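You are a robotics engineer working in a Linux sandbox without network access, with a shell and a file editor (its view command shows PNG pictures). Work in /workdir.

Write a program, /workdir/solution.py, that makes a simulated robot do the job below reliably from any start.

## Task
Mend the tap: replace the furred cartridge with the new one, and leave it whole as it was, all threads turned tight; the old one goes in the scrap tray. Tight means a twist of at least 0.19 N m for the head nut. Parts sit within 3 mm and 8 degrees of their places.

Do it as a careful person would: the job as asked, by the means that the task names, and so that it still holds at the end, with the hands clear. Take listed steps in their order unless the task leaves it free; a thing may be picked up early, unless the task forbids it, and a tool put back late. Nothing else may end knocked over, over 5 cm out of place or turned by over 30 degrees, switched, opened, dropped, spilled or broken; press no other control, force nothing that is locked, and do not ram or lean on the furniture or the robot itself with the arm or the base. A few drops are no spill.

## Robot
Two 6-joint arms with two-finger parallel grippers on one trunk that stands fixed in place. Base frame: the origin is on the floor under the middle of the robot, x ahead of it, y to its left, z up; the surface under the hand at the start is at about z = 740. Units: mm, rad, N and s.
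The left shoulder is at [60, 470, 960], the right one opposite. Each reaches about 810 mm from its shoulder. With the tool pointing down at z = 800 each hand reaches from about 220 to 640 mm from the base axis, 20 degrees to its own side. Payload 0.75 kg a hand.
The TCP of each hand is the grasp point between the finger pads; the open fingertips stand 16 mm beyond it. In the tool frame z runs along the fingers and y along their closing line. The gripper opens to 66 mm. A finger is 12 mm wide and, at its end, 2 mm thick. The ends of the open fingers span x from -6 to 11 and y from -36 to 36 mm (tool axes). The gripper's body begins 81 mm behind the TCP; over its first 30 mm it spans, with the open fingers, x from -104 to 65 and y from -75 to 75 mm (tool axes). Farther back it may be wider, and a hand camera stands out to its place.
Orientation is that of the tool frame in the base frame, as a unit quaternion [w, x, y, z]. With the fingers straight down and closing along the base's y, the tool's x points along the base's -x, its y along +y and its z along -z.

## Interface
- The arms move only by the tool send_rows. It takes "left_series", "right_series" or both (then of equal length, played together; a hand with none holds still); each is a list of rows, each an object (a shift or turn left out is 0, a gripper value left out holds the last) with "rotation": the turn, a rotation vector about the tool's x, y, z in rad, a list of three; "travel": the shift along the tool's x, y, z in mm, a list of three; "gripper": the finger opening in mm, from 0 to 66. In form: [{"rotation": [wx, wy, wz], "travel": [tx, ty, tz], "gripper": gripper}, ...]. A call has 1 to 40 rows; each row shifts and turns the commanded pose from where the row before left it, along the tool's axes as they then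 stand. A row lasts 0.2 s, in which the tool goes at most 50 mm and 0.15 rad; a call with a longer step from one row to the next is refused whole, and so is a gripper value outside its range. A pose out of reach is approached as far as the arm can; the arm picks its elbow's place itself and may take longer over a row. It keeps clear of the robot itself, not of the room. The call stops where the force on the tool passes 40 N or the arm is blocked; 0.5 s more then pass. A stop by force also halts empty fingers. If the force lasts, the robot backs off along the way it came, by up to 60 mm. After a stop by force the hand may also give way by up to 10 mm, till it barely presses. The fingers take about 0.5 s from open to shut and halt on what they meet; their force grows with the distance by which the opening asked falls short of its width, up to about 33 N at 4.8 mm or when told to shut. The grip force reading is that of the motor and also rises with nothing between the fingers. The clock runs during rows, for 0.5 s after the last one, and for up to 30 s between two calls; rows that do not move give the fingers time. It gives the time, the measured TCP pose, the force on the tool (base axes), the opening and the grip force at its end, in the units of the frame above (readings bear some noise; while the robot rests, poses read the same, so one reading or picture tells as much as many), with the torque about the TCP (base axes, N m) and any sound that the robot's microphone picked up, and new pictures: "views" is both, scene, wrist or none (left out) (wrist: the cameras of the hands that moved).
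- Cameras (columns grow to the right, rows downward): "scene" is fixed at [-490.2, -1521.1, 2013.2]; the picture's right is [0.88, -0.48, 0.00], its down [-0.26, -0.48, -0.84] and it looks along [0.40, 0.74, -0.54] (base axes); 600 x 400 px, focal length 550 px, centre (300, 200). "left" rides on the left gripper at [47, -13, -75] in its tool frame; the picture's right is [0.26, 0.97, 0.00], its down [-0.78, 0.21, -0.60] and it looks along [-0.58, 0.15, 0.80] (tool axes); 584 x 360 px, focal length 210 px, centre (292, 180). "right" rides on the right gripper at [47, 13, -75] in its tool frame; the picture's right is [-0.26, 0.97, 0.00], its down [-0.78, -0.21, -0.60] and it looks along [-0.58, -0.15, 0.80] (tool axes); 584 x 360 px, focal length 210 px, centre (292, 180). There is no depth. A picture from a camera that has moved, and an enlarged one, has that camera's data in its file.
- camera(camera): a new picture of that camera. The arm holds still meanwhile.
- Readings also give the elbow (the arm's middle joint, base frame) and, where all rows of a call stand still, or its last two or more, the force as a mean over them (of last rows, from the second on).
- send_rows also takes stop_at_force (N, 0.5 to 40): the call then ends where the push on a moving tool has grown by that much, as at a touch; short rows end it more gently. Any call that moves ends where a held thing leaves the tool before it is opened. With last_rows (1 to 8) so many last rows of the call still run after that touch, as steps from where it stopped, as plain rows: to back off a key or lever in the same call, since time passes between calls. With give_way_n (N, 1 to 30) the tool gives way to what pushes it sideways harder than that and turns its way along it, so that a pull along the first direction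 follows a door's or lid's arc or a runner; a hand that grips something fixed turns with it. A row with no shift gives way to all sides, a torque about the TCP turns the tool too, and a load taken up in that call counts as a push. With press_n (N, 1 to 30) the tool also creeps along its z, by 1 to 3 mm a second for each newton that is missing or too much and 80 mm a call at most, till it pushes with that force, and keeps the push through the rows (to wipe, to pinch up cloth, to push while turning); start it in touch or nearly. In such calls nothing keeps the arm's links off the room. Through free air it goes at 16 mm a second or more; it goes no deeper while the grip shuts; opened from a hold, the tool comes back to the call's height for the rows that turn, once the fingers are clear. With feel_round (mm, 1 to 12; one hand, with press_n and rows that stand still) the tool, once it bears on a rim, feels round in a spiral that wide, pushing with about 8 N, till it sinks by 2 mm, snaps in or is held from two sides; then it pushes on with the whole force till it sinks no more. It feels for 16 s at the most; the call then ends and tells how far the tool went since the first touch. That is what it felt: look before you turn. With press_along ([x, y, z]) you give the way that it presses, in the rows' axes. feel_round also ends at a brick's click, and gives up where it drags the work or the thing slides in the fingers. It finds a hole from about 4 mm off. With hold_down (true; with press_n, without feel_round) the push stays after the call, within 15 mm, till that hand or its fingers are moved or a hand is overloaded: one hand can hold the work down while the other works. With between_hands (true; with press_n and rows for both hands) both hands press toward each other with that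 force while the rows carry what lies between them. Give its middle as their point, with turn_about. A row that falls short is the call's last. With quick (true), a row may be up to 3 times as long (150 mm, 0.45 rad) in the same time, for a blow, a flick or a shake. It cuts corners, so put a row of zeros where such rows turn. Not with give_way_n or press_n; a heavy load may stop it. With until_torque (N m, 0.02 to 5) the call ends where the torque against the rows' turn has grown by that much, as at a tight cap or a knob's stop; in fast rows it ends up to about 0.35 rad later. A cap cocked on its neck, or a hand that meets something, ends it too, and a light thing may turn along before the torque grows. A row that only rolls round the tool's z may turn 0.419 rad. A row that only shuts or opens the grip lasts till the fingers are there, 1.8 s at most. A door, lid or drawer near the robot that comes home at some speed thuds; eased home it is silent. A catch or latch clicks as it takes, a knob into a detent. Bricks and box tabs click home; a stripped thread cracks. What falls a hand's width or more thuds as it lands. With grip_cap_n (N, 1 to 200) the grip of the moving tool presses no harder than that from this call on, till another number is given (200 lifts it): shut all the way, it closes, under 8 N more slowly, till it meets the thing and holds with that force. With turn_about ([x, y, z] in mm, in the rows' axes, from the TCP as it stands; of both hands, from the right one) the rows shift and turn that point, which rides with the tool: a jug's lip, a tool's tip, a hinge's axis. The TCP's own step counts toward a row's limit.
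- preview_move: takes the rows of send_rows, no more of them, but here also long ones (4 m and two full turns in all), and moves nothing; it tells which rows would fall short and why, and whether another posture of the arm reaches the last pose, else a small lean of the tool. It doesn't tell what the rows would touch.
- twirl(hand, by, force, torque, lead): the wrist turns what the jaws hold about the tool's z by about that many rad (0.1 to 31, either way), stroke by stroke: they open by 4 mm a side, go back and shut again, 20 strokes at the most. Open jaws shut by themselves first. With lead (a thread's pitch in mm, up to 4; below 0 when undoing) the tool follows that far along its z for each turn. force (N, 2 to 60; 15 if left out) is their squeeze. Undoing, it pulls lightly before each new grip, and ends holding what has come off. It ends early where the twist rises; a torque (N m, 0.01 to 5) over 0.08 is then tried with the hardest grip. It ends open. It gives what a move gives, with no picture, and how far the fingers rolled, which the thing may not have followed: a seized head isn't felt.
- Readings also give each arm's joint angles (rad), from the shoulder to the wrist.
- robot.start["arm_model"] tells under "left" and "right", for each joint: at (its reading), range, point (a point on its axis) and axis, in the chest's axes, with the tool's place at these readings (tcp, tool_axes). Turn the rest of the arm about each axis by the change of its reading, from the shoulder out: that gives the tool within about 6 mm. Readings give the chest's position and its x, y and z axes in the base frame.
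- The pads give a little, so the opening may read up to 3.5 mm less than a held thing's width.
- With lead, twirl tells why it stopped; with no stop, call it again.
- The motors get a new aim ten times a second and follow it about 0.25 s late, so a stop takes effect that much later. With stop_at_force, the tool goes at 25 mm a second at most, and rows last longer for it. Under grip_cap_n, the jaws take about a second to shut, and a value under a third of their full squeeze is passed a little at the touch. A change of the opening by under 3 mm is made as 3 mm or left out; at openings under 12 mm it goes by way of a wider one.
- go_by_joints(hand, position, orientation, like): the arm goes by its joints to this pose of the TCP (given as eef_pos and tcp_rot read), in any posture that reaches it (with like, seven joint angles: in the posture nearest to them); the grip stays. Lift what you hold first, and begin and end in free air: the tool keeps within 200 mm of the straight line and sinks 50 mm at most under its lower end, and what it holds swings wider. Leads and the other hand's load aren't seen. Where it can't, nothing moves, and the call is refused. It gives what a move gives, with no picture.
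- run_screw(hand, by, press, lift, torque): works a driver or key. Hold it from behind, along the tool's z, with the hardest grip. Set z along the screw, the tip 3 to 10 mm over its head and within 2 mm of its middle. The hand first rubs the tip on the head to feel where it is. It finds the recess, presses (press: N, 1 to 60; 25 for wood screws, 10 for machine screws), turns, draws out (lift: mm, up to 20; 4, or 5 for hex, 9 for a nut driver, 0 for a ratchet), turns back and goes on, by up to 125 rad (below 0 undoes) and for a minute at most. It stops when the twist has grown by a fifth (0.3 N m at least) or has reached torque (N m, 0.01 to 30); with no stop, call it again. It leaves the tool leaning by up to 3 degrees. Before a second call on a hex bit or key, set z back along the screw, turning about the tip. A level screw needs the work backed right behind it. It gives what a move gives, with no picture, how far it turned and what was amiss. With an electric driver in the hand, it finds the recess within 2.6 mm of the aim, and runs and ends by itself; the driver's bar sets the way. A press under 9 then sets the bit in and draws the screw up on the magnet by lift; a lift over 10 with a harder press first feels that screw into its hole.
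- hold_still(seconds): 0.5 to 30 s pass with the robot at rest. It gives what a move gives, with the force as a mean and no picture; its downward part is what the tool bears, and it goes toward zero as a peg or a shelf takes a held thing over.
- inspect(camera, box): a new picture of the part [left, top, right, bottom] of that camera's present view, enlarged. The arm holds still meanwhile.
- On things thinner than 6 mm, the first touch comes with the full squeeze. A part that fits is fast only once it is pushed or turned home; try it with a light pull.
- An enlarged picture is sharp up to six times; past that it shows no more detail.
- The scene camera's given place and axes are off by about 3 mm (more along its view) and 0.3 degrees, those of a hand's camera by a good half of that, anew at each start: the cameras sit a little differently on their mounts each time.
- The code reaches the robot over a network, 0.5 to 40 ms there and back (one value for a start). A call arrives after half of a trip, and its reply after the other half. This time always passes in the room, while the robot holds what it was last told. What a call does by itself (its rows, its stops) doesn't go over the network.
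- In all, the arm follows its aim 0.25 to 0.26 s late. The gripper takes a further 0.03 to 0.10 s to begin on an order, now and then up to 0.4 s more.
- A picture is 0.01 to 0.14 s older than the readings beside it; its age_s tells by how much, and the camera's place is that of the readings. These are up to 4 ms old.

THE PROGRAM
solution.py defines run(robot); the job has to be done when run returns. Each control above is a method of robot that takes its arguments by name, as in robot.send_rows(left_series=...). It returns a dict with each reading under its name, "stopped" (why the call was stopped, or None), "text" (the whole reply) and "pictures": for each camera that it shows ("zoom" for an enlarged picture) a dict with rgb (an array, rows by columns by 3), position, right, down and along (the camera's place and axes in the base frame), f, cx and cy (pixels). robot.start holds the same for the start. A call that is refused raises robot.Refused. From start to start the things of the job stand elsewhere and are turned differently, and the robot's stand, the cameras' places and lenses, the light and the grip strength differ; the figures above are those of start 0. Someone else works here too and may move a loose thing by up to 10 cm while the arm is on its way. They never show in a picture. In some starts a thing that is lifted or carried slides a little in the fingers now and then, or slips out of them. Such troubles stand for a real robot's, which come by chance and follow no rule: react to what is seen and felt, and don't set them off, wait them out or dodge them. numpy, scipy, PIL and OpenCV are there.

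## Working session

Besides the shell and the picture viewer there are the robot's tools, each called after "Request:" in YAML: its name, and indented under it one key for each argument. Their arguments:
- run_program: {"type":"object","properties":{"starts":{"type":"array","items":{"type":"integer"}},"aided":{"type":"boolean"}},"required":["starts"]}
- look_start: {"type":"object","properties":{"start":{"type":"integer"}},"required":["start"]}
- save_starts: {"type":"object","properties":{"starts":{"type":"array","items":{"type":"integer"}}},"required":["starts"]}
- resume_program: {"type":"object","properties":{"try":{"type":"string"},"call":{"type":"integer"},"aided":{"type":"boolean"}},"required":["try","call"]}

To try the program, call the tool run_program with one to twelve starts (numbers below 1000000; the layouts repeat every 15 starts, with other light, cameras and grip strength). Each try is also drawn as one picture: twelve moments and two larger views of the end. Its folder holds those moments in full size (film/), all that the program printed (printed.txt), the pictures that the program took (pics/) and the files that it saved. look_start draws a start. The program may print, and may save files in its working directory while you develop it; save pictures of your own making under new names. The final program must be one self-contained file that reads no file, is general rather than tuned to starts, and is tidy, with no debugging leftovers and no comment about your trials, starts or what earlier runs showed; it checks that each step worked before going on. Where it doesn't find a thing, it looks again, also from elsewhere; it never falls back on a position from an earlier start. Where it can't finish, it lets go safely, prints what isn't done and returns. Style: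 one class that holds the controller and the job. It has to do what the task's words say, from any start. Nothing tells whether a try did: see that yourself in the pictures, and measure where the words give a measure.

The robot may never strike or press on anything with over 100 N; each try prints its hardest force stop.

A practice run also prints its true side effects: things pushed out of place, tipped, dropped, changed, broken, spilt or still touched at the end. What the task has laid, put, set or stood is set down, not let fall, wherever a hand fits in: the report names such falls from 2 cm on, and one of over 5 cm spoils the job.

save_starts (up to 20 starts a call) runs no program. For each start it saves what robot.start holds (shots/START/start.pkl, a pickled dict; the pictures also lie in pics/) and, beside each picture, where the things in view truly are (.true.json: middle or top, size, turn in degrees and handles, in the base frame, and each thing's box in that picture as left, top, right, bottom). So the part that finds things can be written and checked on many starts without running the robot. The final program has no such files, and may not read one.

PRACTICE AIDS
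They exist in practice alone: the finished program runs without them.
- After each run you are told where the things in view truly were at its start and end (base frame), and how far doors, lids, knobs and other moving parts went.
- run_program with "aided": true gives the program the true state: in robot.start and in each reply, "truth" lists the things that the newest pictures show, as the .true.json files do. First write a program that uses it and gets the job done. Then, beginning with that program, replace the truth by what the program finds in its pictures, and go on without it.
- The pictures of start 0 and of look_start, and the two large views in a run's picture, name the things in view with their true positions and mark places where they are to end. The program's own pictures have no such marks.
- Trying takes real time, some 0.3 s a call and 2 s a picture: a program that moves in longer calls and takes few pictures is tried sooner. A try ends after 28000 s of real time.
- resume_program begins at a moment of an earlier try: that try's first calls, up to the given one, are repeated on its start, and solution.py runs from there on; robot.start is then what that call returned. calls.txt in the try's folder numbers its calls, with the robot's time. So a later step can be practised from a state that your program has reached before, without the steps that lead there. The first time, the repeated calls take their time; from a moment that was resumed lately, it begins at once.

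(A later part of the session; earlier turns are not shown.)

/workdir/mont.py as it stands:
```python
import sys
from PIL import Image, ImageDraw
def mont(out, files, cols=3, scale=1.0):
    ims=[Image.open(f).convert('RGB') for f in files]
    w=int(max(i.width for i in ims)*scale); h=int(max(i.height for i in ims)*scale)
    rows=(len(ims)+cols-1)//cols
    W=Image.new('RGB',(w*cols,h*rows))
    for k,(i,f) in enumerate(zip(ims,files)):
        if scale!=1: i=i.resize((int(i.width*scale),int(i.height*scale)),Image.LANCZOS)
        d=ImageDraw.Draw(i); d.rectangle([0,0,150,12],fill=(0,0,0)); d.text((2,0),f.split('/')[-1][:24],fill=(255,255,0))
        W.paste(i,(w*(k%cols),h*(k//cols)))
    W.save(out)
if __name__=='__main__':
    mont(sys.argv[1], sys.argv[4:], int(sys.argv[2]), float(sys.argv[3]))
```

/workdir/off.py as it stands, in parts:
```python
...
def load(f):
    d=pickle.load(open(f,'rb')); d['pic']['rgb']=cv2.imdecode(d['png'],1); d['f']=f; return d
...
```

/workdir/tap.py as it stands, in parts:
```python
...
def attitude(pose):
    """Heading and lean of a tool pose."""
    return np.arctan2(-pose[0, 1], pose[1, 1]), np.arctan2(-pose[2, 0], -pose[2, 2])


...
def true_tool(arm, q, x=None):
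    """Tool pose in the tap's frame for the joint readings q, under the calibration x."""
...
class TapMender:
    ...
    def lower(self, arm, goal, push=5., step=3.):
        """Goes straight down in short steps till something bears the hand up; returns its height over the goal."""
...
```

Request:
run_program:
  starts: [0,1,2,4]
  aided: true

```text
start 0: the program ran to its end; ended at 904 s after 704 calls; force stops 0; side effects: none; picture: runs/031_start0/film.png
truly, at the start (base frame, mm): new cartridge middle [446.0, -225.0, 789.0], turned -90.0 degrees; head nut middle [396.0, -90.0, 871.0], turned -90.0 degrees; push cap middle [396.0, -90.0, 904.0], turned -90.0 degrees; scrap top [393.0, 121.0, 744.0], turned -94.0 degrees; scrap tray middle [393.0, 121.0, 755.0], turned -94.0 degrees; leaflet middle [591.0, -19.0, 873.0], turned -88.0 degrees
truly, at the end (base frame, mm): new cartridge middle [396.0, -90.0, 871.0], turned -98.0 degrees; thrust ring middle [396.0, -90.0, 877.0], turned -145.0 degrees; return spring middle [395.0, -90.0, 896.0], turned 24.0 degrees; head nut middle [396.0, -90.0, 872.0], turned 24.0 degrees; push cap middle [396.0, -90.0, 904.0], turned 78.0 degrees; furred cartridge middle [391.0, 122.0, 789.0], turned -123.0 degrees; scrap top [393.0, 121.0, 744.0], turned -94.0 degrees; blue tube middle [270.0, -510.0, 743.0]; blue connector middle [398.0, -474.0, 748.0], turned -90.0 degrees; scrap tray middle [393.0, 121.0, 755.0], turned -94.0 degrees; blue connector middle [398.0, -546.0, 748.0], turned -90.0 degrees; pink connector middle [398.0, -604.0, 748.0], turned -90.0 degrees
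#45 take_off cap | take_off>fetch>travel>move>follow>send
Trouble: the cap slipped out of the fingers.
#67 FOUND cap [-143. -209.   18.] [-4.  9.  0.] (array([-144., -209.,   19.]), 89)
#202 held_rin r=1.08 step=[1.9 0.6 0. ] [  0. -13.   0.] at [  48. -135.  110.] ax [-2. -0. 10.]
#255 tray False [ -2.5 210. ] err [0. 0.] False
#261 held_old r=1.35 step=[ 3.8 -0.1  5.1] [-0. -3.  0.] at [ -5. 210.  73.] ax [-0.  0. 10.]
#299 held_new r=1.16 step=[ 1.8  0.4 11.8] [-0. -0. -0.] at [ -0.  -1. 158.] ax [ 0. -0. 10.]
#490 put_on cap | put_on>fetch>take>lower>follow
Trouble: the right arm was stopped (out of reach).
#512 put_on cap | put_on>fetch>take>lower>follow
Trouble: the right arm was stopped (out of reach).
#550 held_cap r=0.63 step=[ 0.3 -0.1  1.3] [-0.  3.  0.] at [-112. -137.   51.] ax [10.  1. -1.]
#551 held_cap r=0.60 step=[-1.2  0.2  6. ] [ 0.  4. -0.] at [-111. -136.   46.] ax [10.  1. -1.]
#551 put_on cap | put_on>fetch>set_aside>set_down>check_hold
Trouble: the cap is not seen in the fingers.
#614 held_cap r=0.00 step=[0.  0.  0.4] [ 0.  0. -0.] at [ -70. -155.   55.] ax [ 0.  1. 10.]
#615 held_cap r=0.00 step=[0.1 0.  0.5] [ 0.  1. -0.] at [ -70. -155.   55.] ax [ 0.  1. 10.]
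#615 put_on cap | put_on>fetch>set_aside>set_down>check_hold
Trouble: the cap is not seen in the fingers.
The tap is mended.
calls 704

start 1: the program ran to its end; ended at 620 s after 442 calls; force stops 0; side effects: none; picture: runs/031_start1/film.png
truly, at the start (base frame, mm): new cartridge middle [496.0, -175.0, 789.0], turned -90.0 degrees; head nut middle [446.0, -40.0, 871.0], turned -90.0 degrees; push cap middle [446.0, -40.0, 904.0], turned -90.0 degrees; scrap top [401.0, 134.0, 744.0], turned -57.0 degrees; scrap tray middle [401.0, 134.0, 755.0], turned -57.0 degrees; leaflet middle [690.0, -10.0, 873.0], turned -84.0 degrees; blue connector middle [448.0, -424.0, 748.0], turned -90.0 degrees; blue tube middle [320.0, -460.0, 743.0]
truly, at the end (base frame, mm): new cartridge middle [446.0, -40.0, 871.0], turned -91.0 degrees; thrust ring middle [446.0, -40.0, 877.0], turned -90.0 degrees; return spring middle [252.0, -254.0, 749.0], turned 32.0 degrees; head nut middle [309.0, -219.0, 761.0], turned -39.0 degrees; push cap middle [375.0, -176.0, 758.0], turned -97.0 degrees; furred cartridge middle [404.0, 134.0, 789.0], turned -123.0 degrees; scrap top [401.0, 134.0, 744.0], turned -57.0 degrees; blue tube middle [320.0, -460.0, 743.0]; scrap tray middle [401.0, 134.0, 755.0], turned -57.0 degrees; blue connector middle [448.0, -496.0, 748.0], turned -90.0 degrees; pink connector middle [448.0, -554.0, 748.0], turned -90.0 degrees
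#160 STAGED drop nut from [-122. -152.   57.]
#162 take_off nut | take_off>fetch
Trouble: staged.
#168 search nut | search>look_at>travel>move>follow
Trouble: the right arm was stopped (out of reach).
#172 recover  | recover>rise>move
Trouble: the right arm cannot reach that far.
#176 recover  | recover>rise>move
Trouble: the right arm cannot reach that far.
#180 recover  | recover>rise>move
Trouble: the right arm cannot reach that far.
#185 recover  | recover>rise>move>follow
Trouble: the right arm was stopped (out of reach).
#191 search spring | search>look_at>travel>move>follow
Trouble: the right arm was stopped (out of reach).
#381 FOUND nut [-269.  -88.   21.] [ 8.  5. -0.] (array([-137., -179.,   21.]), 90)
#385 at_nut r=0.00 step=[ 4.  -0.7 -0.6] [ -1.   2. -10.] at [-268.  -91.   21.] ax [ 9.  4. -1.]
#385 put_on nut | put_on>fetch>take>visit>locate
Trouble: the nut is not where it was.
#407 FOUND nut [-272.  -62.   22.] [-7. -7.  0.] (array([-137., -179.,   21.]), 90)
#409 put_on nut | put_on>fetch>take>visit>travel>move>follow
Trouble: the right arm was stopped (out of reach).
#415 put_on nut | put_on>fetch>take>visit>travel>move>follow
Trouble: the right arm was stopped (out of reach).
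#421 put_on nut | put_on>fetch>take>visit>travel>move>follow
Trouble: the right arm was stopped (out of reach).
#427 put_on nut | put_on>fetch>take>visit>travel>move>follow
Trouble: the right arm was stopped (out of reach).
#433 put_on nut | put_on>fetch>take>visit>travel>move>follow
Trouble: the right arm was stopped (out of reach).
Not done: fit the nut; tighten the nut; find the spring; fit the spring; check the spring; fit the cap.
calls 442

start 2: the program ran to its end; ended at 941 s after 688 calls; force stops 0; side effects: none; picture: runs/031_start2/film.png
truly, at the start (base frame, mm): new cartridge middle [446.0, -125.0, 789.0], turned -90.0 degrees; head nut middle [396.0, 10.0, 871.0], turned -90.0 degrees; push cap middle [396.0, 10.0, 904.0], turned -90.0 degrees; scrap top [358.0, 209.0, 744.0], turned -87.0 degrees; scrap tray middle [358.0, 209.0, 755.0], turned -87.0 degrees; leaflet middle [624.0, 89.0, 873.0], turned -86.0 degrees; blue connector middle [398.0, -374.0, 748.0], turned -90.0 degrees; blue tube middle [270.0, -410.0, 743.0]
truly, at the end (base frame, mm): head nut middle [396.0, 10.0, 871.0], turned -67.0 degrees; push cap middle [396.0, 10.0, 904.0], turned -62.0 degrees; furred cartridge middle [358.0, 209.0, 789.0], turned -77.0 degrees; scrap top [358.0, 209.0, 744.0], turned -87.0 degrees; blue tube middle [270.0, -410.0, 743.0]; scrap tray middle [358.0, 209.0, 755.0], turned -87.0 degrees; blue connector middle [398.0, -374.0, 748.0], turned -90.0 degrees; blue connector middle [398.0, -446.0, 748.0], turned -90.0 degrees; pink connector middle [398.0, -504.0, 748.0], turned -90.0 degrees
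#290 STAGED drop new from [-88. -33.  44.]
#292 put_on new cartridge | put_on>fetch
Trouble: staged.
#296 recover  | recover>rise>move
Trouble: the right arm cannot reach that far.
#300 recover  | recover>rise>move
Trouble: the right arm cannot reach that far.
#305 recover  | recover>rise>move>follow
Trouble: the right arm was stopped (out of reach).
#309 recover  | recover>rise>move
Trouble: the right arm cannot reach that far.
#313 recover  | recover>rise>move
Trouble: the right arm cannot reach that far.
#317 recover  | recover>rise>move
Trouble: the right arm cannot reach that far.
#343 FOUND new [-121.  -90.   15.] [-5. -9.  1.] (array([-121.,  -88.,   16.]), 84)
The tap is mended.
calls 688

start 4: the program ran to its end; ended at 791 s after 618 calls; force stops 0; side effects: none; picture: runs/031_start4/film.png
truly, at the start (base frame, mm): new cartridge middle [446.0, -175.0, 789.0], turned -90.0 degrees; head nut middle [396.0, -40.0, 871.0], turned -90.0 degrees; push cap middle [396.0, -40.0, 904.0], turned -90.0 degrees; scrap top [414.0, 162.0, 744.0], turned -109.0 degrees; leaflet middle [619.0, -127.0, 873.0], turned -88.0 degrees; blue connector middle [398.0, -424.0, 748.0], turned -90.0 degrees; scrap tray middle [414.0, 162.0, 755.0], turned -109.0 degrees; blue tube middle [270.0, -460.0, 743.0]; blue connector middle [398.0, -496.0, 748.0], turned -90.0 degrees
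truly, at the end (base frame, mm): return spring middle [395.0, -38.0, 896.0], turned -48.0 degrees; head nut middle [396.0, -40.0, 871.0], turned -47.0 degrees; push cap middle [396.0, -40.0, 904.0], turned -78.0 degrees; furred cartridge middle [416.0, 160.0, 761.0], turned -85.0 degrees; scrap top [415.0, 161.0, 744.0], turned -109.0 degrees; blue tube middle [270.0, -460.0, 743.0]; blue connector middle [398.0, -424.0, 748.0], turned -90.0 degrees; blue connector middle [398.0, -496.0, 748.0], turned -90.0 degrees; scrap tray middle [415.0, 161.0, 755.0], turned -109.0 degrees; pink connector middle [398.0, -554.0, 748.0], turned -90.0 degrees
#194 STAGED deep
#210 take_off ring | take_off>fetch>take>part_from
Trouble: the old cartridge came up with the ring.
#290 STAGED drop old from [-58.  65.  45.]
#292 scrap  | scrap>fetch
Trouble: staged.
#316 FOUND old [-92. 103.  16.] [-5.  8.  2.] (array([-93., 105.,  17.]), 84)
The tap is mended.
calls 618
```

```bash
cd /workdir && cat > tr.py <<'E'
import sys,pickle,numpy as np
sys.path.insert(0,'/workdir'); from tap import *
np.set_printoptions(precision=2,suppress=True,linewidth=200)
d=pickle.load(open(f'runs/{sys.argv[1]}/trace.pkl','rb')); a,b=map(int,sys.argv[2:4])
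for t in d['trace']:
    if a<=t['n']<=b and t['control']=='send_rows':
        side='left' if 'left_series' in t['kw'] else 'right'; arm=d[side]; q=t['q'+side[0]]; T=true_tool(arm,q,t['x'+side[0]])[0]; c=t['c'+side[0]]
        txt=[l for l in t['r']['text'].split('\n') if 'reach' in l or 'stopped' in l.lower() or 'heard' in l]
        print(t['n'],side[0],len(t['kw'][side+'_series']),T[:3,3].round().astype(int),np.array(attitude(T)),'q',q,'dc %.2f'%np.abs(c-q).max(),'Fz',t['r'][side+'_wrist_force'][2],'g',t['r'][side+'_finger_gap'],' '.join(txt)[:int(sys.argv[4]) if len(sys.argv)>4 else 150])
E
python3 tr.py 031_start1 156 192 200 | cut -c1-330; grep -E "^#(1[6-9][0-9]|2[0-2][0-9]) .*sight" runs/031_start1/log.txt | cut -c1-150
```

```text
156 r 1 [ -2   1 233] [1.02 0.18] q [ 0.82  0.75  0.72  0.05  1.53 -0.12] dc 0.01 Fz -3.7 g 42.6 
157 r 12 [-139 -171  232] [0.8  0.01] q [0.79 0.03 1.83 0.   1.3  0.08] dc 0.01 Fz -0.5 g 42.6 
158 r 1 [-140 -168  232] [0.79 0.01] q [0.8  0.04 1.82 0.   1.3  0.08] dc 0.01 Fz -3.6 g 42.6 
159 r 17 [-137 -171  101] [0.79 1.17] q [ 0.78  0.36  2.73 -0.01 -1.1   0.09] dc 0.02 Fz 3.0 g 42.6 
160 r 2 [-137 -167   72] [0.79 1.19] q [ 0.79  0.54  2.69 -0.   -1.25  0.09] dc 0.02 Fz 5.5 g 42.6 
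161 r 1 [-138 -166   71] [0.8  1.19] q [ 0.8   0.54  2.69 -0.   -1.25  0.08] dc 0.01 Fz -1.4 g 50.6 
162 r 2 [-137 -166   73] [0.79 1.2 ] q [ 0.8   0.54  2.69  0.   -1.26  0.08] dc 0.01 Fz 5.0 g 50.6 
163 l 1 [-196  366  301] [-0.48  0.02] q [ 0.64 -0.38  2.03 -0.02  1.52  0.15] dc 0.01 Fz 1.9 g 66.0 
164 l 1 [-196  366  300] [-0.48  0.02] q [ 0.64 -0.38  2.03 -0.02  1.52  0.15] dc 0.01 Fz 2.3 g 66.0 
165 r 1 [-137 -166   72] [0.8  1.19] q [ 0.8   0.54  2.69  0.   -1.25  0.08] dc 0.02 Fz -7.1 g 50.6 
166 r 1 [-137 -165   74] [0.8 1.2] q [ 0.79  0.54  2.69 -0.01 -1.26  0.08] dc 0.01 Fz 0.1 g 65.6 
167 r 21 [-136 -164  179] [0.8  1.22] q [ 0.79 -0.02  2.73 -0.02 -0.76  0.11] dc 0.02 Fz -6.8 g 65.6 
168 r 17 [-142 -160  194] [0.82 0.87] q [ 0.81 -0.22  2.54 -0.42 -0.02  0.51] dc 1.33 Fz -3.6 g 65.6 right hand out of reach, approached as far as the arm can: row 7 (row 7: the arm can't take that pose from this posture; short by 6.0 mm and 0.105 rad)
169 l 1 [-197  364  301] [-0.48  0.03] q [ 0.64 -0.39  2.03 -0.02  1.51  0.15] dc 0.01 Fz 2.5 g 66.0 
170 l 1 [-197  364  301] [-0.48  0.03] q [ 0.64 -0.39  2.03 -0.01  1.51  0.15] dc 0.01 Fz 3.4 g 66.0 
171 r 1 [-142 -160  193] [0.81 0.87] q [ 0.81 -0.22  2.54 -0.45 -0.02  0.55] dc 0.04 Fz -3.2 g 65.6 
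172 r 1 [-142 -160  194] [0.81 0.87] q [ 0.81 -0.22  2.54 -0.45 -0.02  0.55] dc 0.04 Fz -3.4 g 65.6 
173 l 1 [-196  362  301] [-0.48  0.03] q [ 0.64 -0.39  2.03 -0.01  1.51  0.15] dc 0.01 Fz 2.1 g 66.0 
174 l 1 [-196  362  301] [-0.48  0.03] q [ 0.64 -0.39  2.03 -0.01  1.5   0.15] dc 0.01 Fz 1.6 g 66.0 
175 r 1 [-142 -160  194] [0.8  0.87] q [ 0.81 -0.22  2.54 -0.47 -0.02  0.58] dc 0.03 Fz -2.6 g 65.6 
176 r 1 [-142 -160  194] [0.8  0.87] q [ 0.81 -0.22  2.54 -0.48 -0.02  0.6 ] dc 0.04 Fz -2.7 g 65.6 
177 l 1 [-196  361  301] [-0.48  0.04] q [ 0.64 -0.39  2.04 -0.    1.5   0.15] dc 0.01 Fz 2.5 g 66.0 
178 l 1 [-196  361  301] [-0.48  0.04] q [ 0.64 -0.39  2.04 -0.    1.5   0.15] dc 0.01 Fz 2.5 g 66.0 
179 r 1 [-141 -160  195] [0.8  0.87] q [ 0.81 -0.22  2.53 -0.51 -0.02  0.63] dc 0.03 Fz -2.9 g 65.6 
180 r 1 [-141 -159  195] [0.79 0.87] q [ 0.81 -0.22  2.53 -0.54 -0.02  0.67] dc 0.07 Fz -1.8 g 65.6 
181 l 1 [-196  359  301] [-0.48  0.05] q [ 0.64 -0.39  2.04  0.    1.49  0.15] dc 0.01 Fz 1.1 g 66.0 
182 l 1 [-196  360  301] [-0.48  0.05] q [ 0.64 -0.39  2.04  0.    1.49  0.15] dc 0.01 Fz 1.4 g 66.0 
183 r 1 [-141 -159  195] [0.79 0.87] q [ 0.81 -0.22  2.53 -0.56 -0.02  0.7 ] dc 0.03 Fz -1.2 g 65.6 
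184 r 1 [-141 -159  195] [0.79 0.87] q [ 0.81 -0.22  2.53 -0.57 -0.02  0.71] dc 0.03 Fz -2.5 g 65.6 
185 r 4 [-136 -154  215] [0.77 0.91] q [ 0.81 -0.25  2.51 -0.55 -0.    0.7 ] dc 1.96 Fz -4.4 g 65.6 right hand out of reach, approached as far as the arm can: row 4 (row 4: the arm can't take that pose from this posture; short by 5.0 mm and 0.0 rad)
186 l 1 [-196  359  301] [-0.48  0.05] q [ 0.64 -0.39  2.04  0.    1.49  0.15] dc 0.00 Fz 1.0 g 66.0 
187 l 1 [-196  359  301] [-0.48  0.05] q [ 0.64 -0.39  2.04  0.    1.49  0.15] dc 0.00 Fz 1.7 g 66.0 
188 r 1 [-136 -153  217] [0.77 0.92] q [ 0.81 -0.25  2.5  -0.57 -0.01  0.74] dc 0.02 Fz -2.2 g 65.6 
189 r 1 [-136 -153  217] [0.77 0.92] q [ 0.81 -0.25  2.5  -0.57 -0.01  0.74] dc 0.01 Fz -1.2 g 65.6 
190 r 3 [-135 -146  240] [0.77 0.97] q [ 0.83 -0.29  2.48 -0.54  0.01  0.72] dc 2.03 Fz -3.9 g 65.6 
191 r 14 [-135 -146  240] [0.77 0.97] q [ 0.83 -0.29  2.48 -0.54  0.01  0.72] dc 1.32 Fz -5.1 g 65.6 right hand out of reach, approached as far as the arm can: row 1 (row 1: the arm can't take that pose from this posture; short by 6.0 mm and 0.035 rad)
192 l 1 [-195  357  301] [-0.48  0.06] q [ 0.64 -0.39  2.04  0.01  1.48  0.15] dc 0.01 Fz 2.1 g 66.0 
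#199 sight r at [  2.   6. 174.] ok=True good=167 whole=0.67 shift=[ 0.6 -0.6  0.2] rot=[ 0.  0. -0.]
```

```bash
cd /workdir && python3 tr.py 031_start0 484 492 260 | cut -c1-400; grep -E "^#(4[7-9][0-9]|5[0-9][0-9]|6[0-9][0-9]) .*(close|let go|lower|at_cap|held_cap|====)" runs/031_start0/log.txt | cut -c1-170; python3 mont.py /tmp/a.png 3 .8 runs/031_start0/dbg/{0550,0551,0614}_held_cap.jpg $(ls runs/031_start0/dbg/0[56]*at_cap.jpg | head -6)
```

```text
484 r 1 [-148 -209   25] [1.98 0.  ] q [ 0.7   0.23  2.48  0.09  0.43 -1.15] dc 0.04 Fz 2.9 g 58.7 
485 r 1 [-147 -208   23] [1.98 0.  ] q [ 0.7   0.24  2.48  0.08  0.42 -1.15] dc 0.04 Fz 2.6 g 58.7 
486 r 1 [-147 -208   21] [1.98 0.  ] q [ 0.7   0.24  2.48  0.08  0.41 -1.15] dc 0.04 Fz 3.0 g 58.7 
487 r 1 [-147 -208   19] [1.98 0.  ] q [ 0.7   0.25  2.48  0.08  0.4  -1.15] dc 0.04 Fz 4.8 g 58.7 
488 r 1 [-147 -208   19] [1.98 0.  ] q [ 0.7   0.25  2.48  0.08  0.4  -1.15] dc 0.04 Fz 3.6 g 58.7 
489 r 1 [-147 -208   19] [1.98 0.  ] q [ 0.7   0.25  2.48  0.08  0.4  -1.15] dc 0.04 Fz 3.3 g 58.7 
490 r 1 [-147 -208   19] [1.98 0.  ] q [ 0.7   0.25  2.48  0.08  0.4  -1.15] dc 0.04 Fz 3.3 g 58.7 right hand out of reach, approached as far as the arm can: row 1 (row 1: the arm would meet the robot's body; short by 3.0 mm and 0.0 rad)
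491 l 1 [-139  414  302] [-0.49  0.01] q [ 0.65 -0.37  2.01 -0.03  1.5   0.15] dc 0.01 Fz -2.8 g 65.9 
492 l 1 [-139  414  302] [-0.49  0.01] q [ 0.65 -0.37  2.01 -0.03  1.5   0.15] dc 0.01 Fz -2.2 g 65.9 
#473 at_cap r=0.69 step=[-2.4 -0.5 -0.3] [3. 1. 1.] at [-146. -210.   18.] ax [-4.  9.  1.]
#490 lower 7(-1,-2|3) 5(-0,-1|3) 3(-0,-1|3) 1(0,-1|5) 1(0,-1|4) 1(0,-1|3) -> None
#490 Trouble: the right arm was stopped (out of reach) in put_on>fetch>take>lower>follow
#490 ==== recover  t=647
#495 ==== put_on cap t=655
#498 at_cap r=0.70 step=[ 0.5 -0.1 -0.1] [-0. -0.  0.] at [-146. -210.   18.] ax [-4.  9.  1.]
#512 lower 9(1,2|3) 7(1,2|4) 6(1,1|3) 3(1,2|2) 3(1,1|4) 3(1,1|3) -> None
#512 Trouble: the right arm was stopped (out of reach) in put_on>fetch>take>lower>follow
#512 ==== recover  t=669
#517 ==== put_on cap t=677
#520 at_cap r=0.87 step=[ 2.6  1.8 -0.9] [ 0.  0. -1.] at [-143. -208.   17.] ax [-4.  9.  1.]
#531 lower 7(1,1|4) 5(1,0|4) 3(1,0|3) -0(1,0|3) -2(1,1|4) -3(1,1|10) -> -2.7
#545 t=701 close cap r p=[-143.8 -205.6   20.3] Fz=0.5 Tz=0.04 gap=35.5 q=[0.71, 0.25, 2.47, 0.07, 0.41, -1.16]
#550 !! held_cap r=0.63 step=[ 0.3 -0.1  1.3] [-0.  3.  0.] at [-112. -137.   51.] ax [10.  1. -1.]
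#551 !! held_cap r=0.60 step=[-1.2  0.2  6. ] [ 0.  4. -0.] at [-111. -136.   46.] ax [10.  1. -1.]
#551 ==== recover  t=722
#571 lower 23(0,0|3) 21(0,0|2) 17(0,0|2) 15(1,1|2) 11(-0,-1|2) 11(-0,-1|12) -> 10.5
#571 t=754 let go cap r p=[ -70.  -233.8   18.1] Fz=11.8 Tz=0.04 gap=35.0 q=[0.51, 0.36, 2.27, -0.04, 0.56, -0.76]
#579 at_cap r=0.88 step=[ 0.7 -4.9 -0.9] [ 1. -0.  0.] at [ -69. -241.   19.] ax [ 1. 10.  0.]
#579 ==== put_on cap t=768
#582 at_cap r=0.85 step=[ 0.1  0.1 -0.3] [-0. -0. -0.] at [ -69. -241.   18.] ax [ 1. 10.  0.]
#601 lower 4(1,0|4) 2(1,0|3) -0(2,1|3) -2(2,2|3) -4(2,2|4) -4(3,2|9) -> -4.3
#609 t=792 close cap r p=[ -69.1 -235.1   15.4] Fz=0.1 Tz=-0.06 gap=35.9 q=[0.71, 0.58, 2.01, -0.36, 1.05, -0.33]
#614 !! held_cap r=0.00 step=[0.  0.  0.4] [ 0.  0. -0.] at [ -70. -155.   55.] ax [ 0.  1. 10.]
#615 !! held_cap r=0.00 step=[0.1 0.  0.5] [ 0.  1. -0.] at [ -70. -155.   55.] ax [ 0.  1. 10.]
#615 ==== recover  t=805
#635 lower 25(-1,0|4) 22(-1,1|4) 19(-1,1|3) 16(-1,1|4) 15(1,0|5) 14(1,1|10) -> 13.8
#635 t=832 let go cap r p=[ -69.1 -130.5   25.5] Fz=9.6 Tz=-0.02 gap=35.3 q=[0.3, 0.56, 2.26, 1.53, 0.84, -2.62]
#643 at_cap r=1.55 step=[ 0.3 -3.6 -0.7] [-0.  0.  0.] at [ -68. -138.   18.] ax [ 0.  0. 10.]
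#643 ==== put_on cap t=846
#646 at_cap r=1.50 step=[-0.   0.3  0.2] [ 0. -0. -0.] at [ -68. -137.   18.] ax [ 0. -0. 10.]
#660 lower 4(1,1|2) 2(1,1|4) 0(1,1|3) -1(1,1|3) -3(1,1|7) -3(1,1|12) -> -2.7
#671 t=869 close cap r p=[ -65.8 -137.3   19.9] Fz=0.1 Tz=0.0 gap=37.2 q=[0.7, 0.45, 2.07, 0.08, 0.63, 0.59]
#677 held_cap r=1.47 step=[-0.1 -0.   0.2] [-0.  0. -0.] at [ -0.  -0. 201.] ax [ 0.  0. 10.]
#694 lower 11(-0,-1|1) 10(0,-1|3) 6(1,-0|4) 2(0,-0|4) 1(0,-0|6) 1(1,0|11) -> 0.9
#695 t=893 let go cap r p=[  2.4   1.9 165.5] Fz=11.5 Tz=-0.14 gap=37.0 q=[0.81, 0.58, 1.24, 0.08, 1.32, 0.09]
```

View /tmp/a.png

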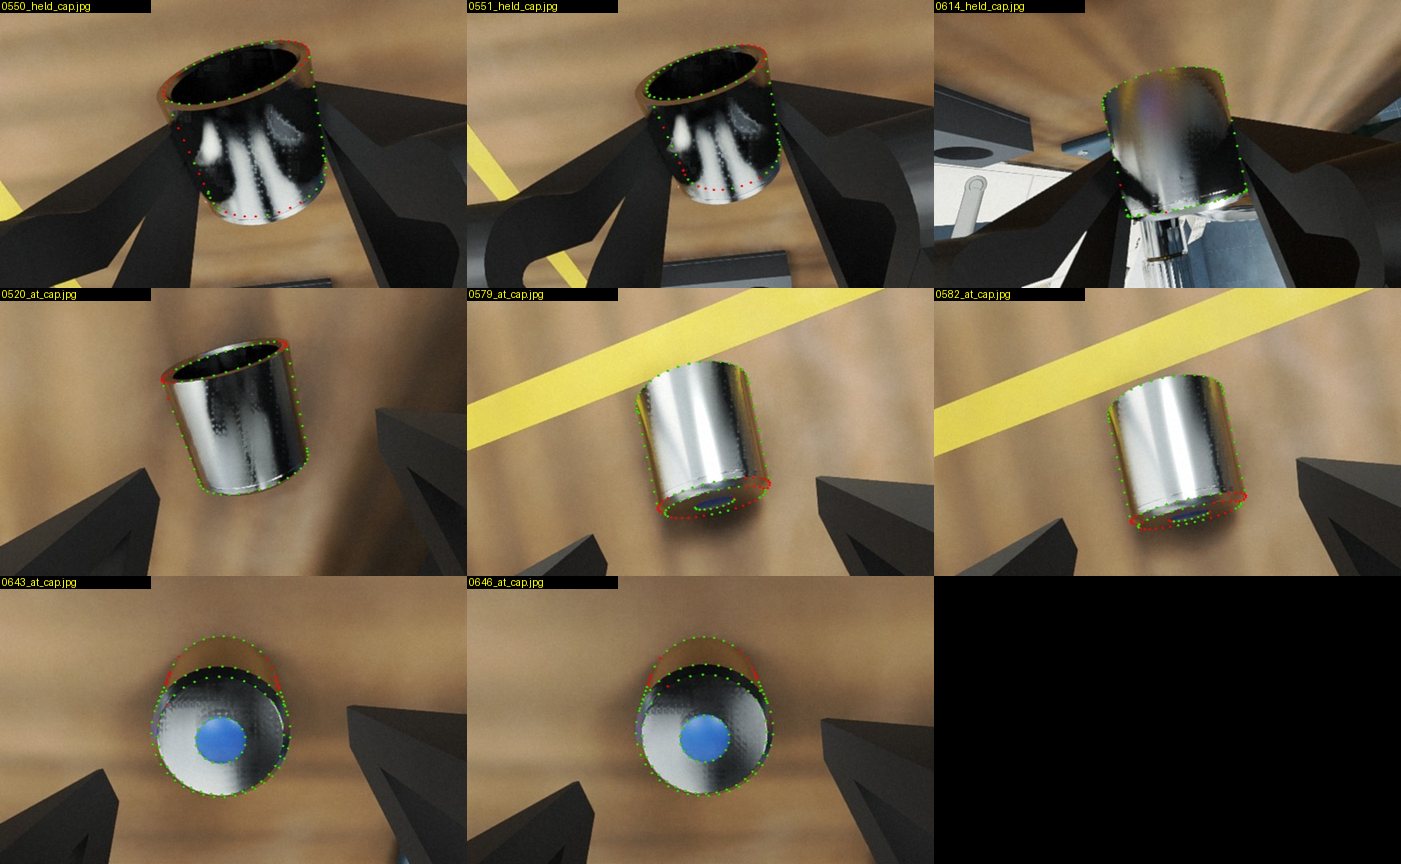

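```bash
cd /workdir && grep -E "^#(3[5-9][0-9]|40[0-9]) .*(find_|====)" runs/031_start1/log.txt | cut -c1-120; ls runs/031_start1/dbg | grep -E "^0(3[5-9]|40).*(find|pic)" | tr '\n' ' '; python3 mont.py /tmp/a.png 3 .8 $(ls runs/031_start1/dbg/* | grep -E "/0(3[5-9]|40).*(find|pic)" | head -12)
```

```text
#356 ==== search nut t=436
#362 find_nut r=0.53 step=[-2.5 -0.5  0.2] [ 0.  0. 22.] at [-133. -175.   22.] ax [ 8. -6. -0.]
#363 find_nut r=0.00 step=[-0.1 10.9 -0.1] [ 1.  0. -0.] at [-196. -202.   17.] ax [ 0. -0. 10.]
#364 find_nut r=0.61 step=[13.1  9.3  0.1] [ -0.   0. -18.] at [-241.  -51.   22.] ax [10.  2. -0.]
#365 find_nut r=0.63 step=[-11.4   9.    0.2] [ 0.  6. 30.] at [-265. -200.   22.] ax [-10.   0.   1.]
#370 find_nut r=0.54 step=[ 0.5 -1.4 -1.9] [ 2. -2. 20.] at [-134. -175.   20.] ax [-6. -8. -0.]
#371 find_nut r=0.00 step=[-11.1  -9.7   0. ] [ 0. -0. -0.] at [-205. -226.   18.] ax [-0. -0. 10.]
#372 find_nut r=0.81 step=[-25.9 -16.8   0. ] [-1.  1.  3.] at [-272.  -90.   22.] ax [ 8.  5. -0.]
#373 find_nut r=0.29 step=[-11.1  -8.8  -1.8] [ -0. -22.  -0.] at [-255.   11.   25.] ax [-9.  0.  5.]
#378 find_nut r=0.47 step=[-8.1  1.5 -0.3] [-0. -0.  0.] at [-138. -175.   17.] ax [-0.  0. 10.]
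#379 find_nut r=0.00 step=[11.  11.2  0. ] [-0.  0.  0.] at [-183. -202.   18.] ax [ 0.  0. 10.]
#380 find_nut r=0.68 step=[ 22.1 -12.6   0.2] [ 0.  0. 30.] at [-233. -250.   22.] ax [-10.   0.   0.]
#381 find_nut r=0.75 step=[-12.8   0.1   0. ] [ 0.  0. 30.] at [-268. -145.   22.] ax [-10.   0.   0.]
#381 ==== put_on nut t=476
#385 ==== recover  t=503
#390 ==== search nut t=510
#396 find_nut r=0.54 step=[-1.4 -1.4 -0.8] [-1. -1. -8.] at [-134. -177.   21.] ax [ 8. -6.  0.]
#397 find_nut r=0.00 step=[14.7  6.5  0. ] [-0. -1. -0.] at [-178. -209.   18.] ax [-0.  0. 10.]
#398 find_nut r=0.00 step=[-29.   16.3  -0.7] [-0. -0.  0.] at [  7. -38.  25.] ax [-0.  0. 10.]
#399 find_nut r=0.53 step=[-13.1  11.2   0.4] [ 0.  4. 27.] at [-265.  -39.   22.] ax [-10.   0.   1.]
#404 find_nut r=0.84 step=[-0.1  0.5 -0.7] [ 0. -0. -9.] at [-135. -176.   21.] ax [-6. -8. -0.]
#405 find_nut r=0.00 step=[ -2.7 -12.1   0.1] [ 1.  0. -0.] at [-196. -225.   18.] ax [ 0. -0. 10.]
#406 find_nut r=0.93 step=[-25.9 -13.9   0. ] [-0.  0. 12.] at [-270.  -59.   22.] ax [-7. -7.  0.]
#407 find_nut r=0.24 step=[-11.2  -0.9   1.2] [ -0. -22.  -0.] at [-252.   46.   28.] ax [-9.  0.  5.]
#407 ==== put_on nut t=537
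#409 ==== recover  t=558
0361_pic.jpg 0362_find_nut.jpg 0363_find_nut.jpg 0364_find_nut.jpg 0365_find_nut.jpg 0369_pic.jpg 0370_find_nut.jpg 0371_find_nut.jpg 0372_find_nut.jpg 0373_find_nut.jpg 0377_pic.jpg 0378_find_nut.jpg 0379_find_nut.jpg 0380_find_nut.jpg 0381_find_nut.jpg 0395_pic.jpg 0396_find_nut.jpg 0397_find_nut.jpg 0398_find_nut.jpg 0399_find_nut.jpg 0403_pic.jpg 0404_find_nut.jpg 0405_find_nut.jpg 0406_find_nut.jpg 0407_find_nut.jpg 
```

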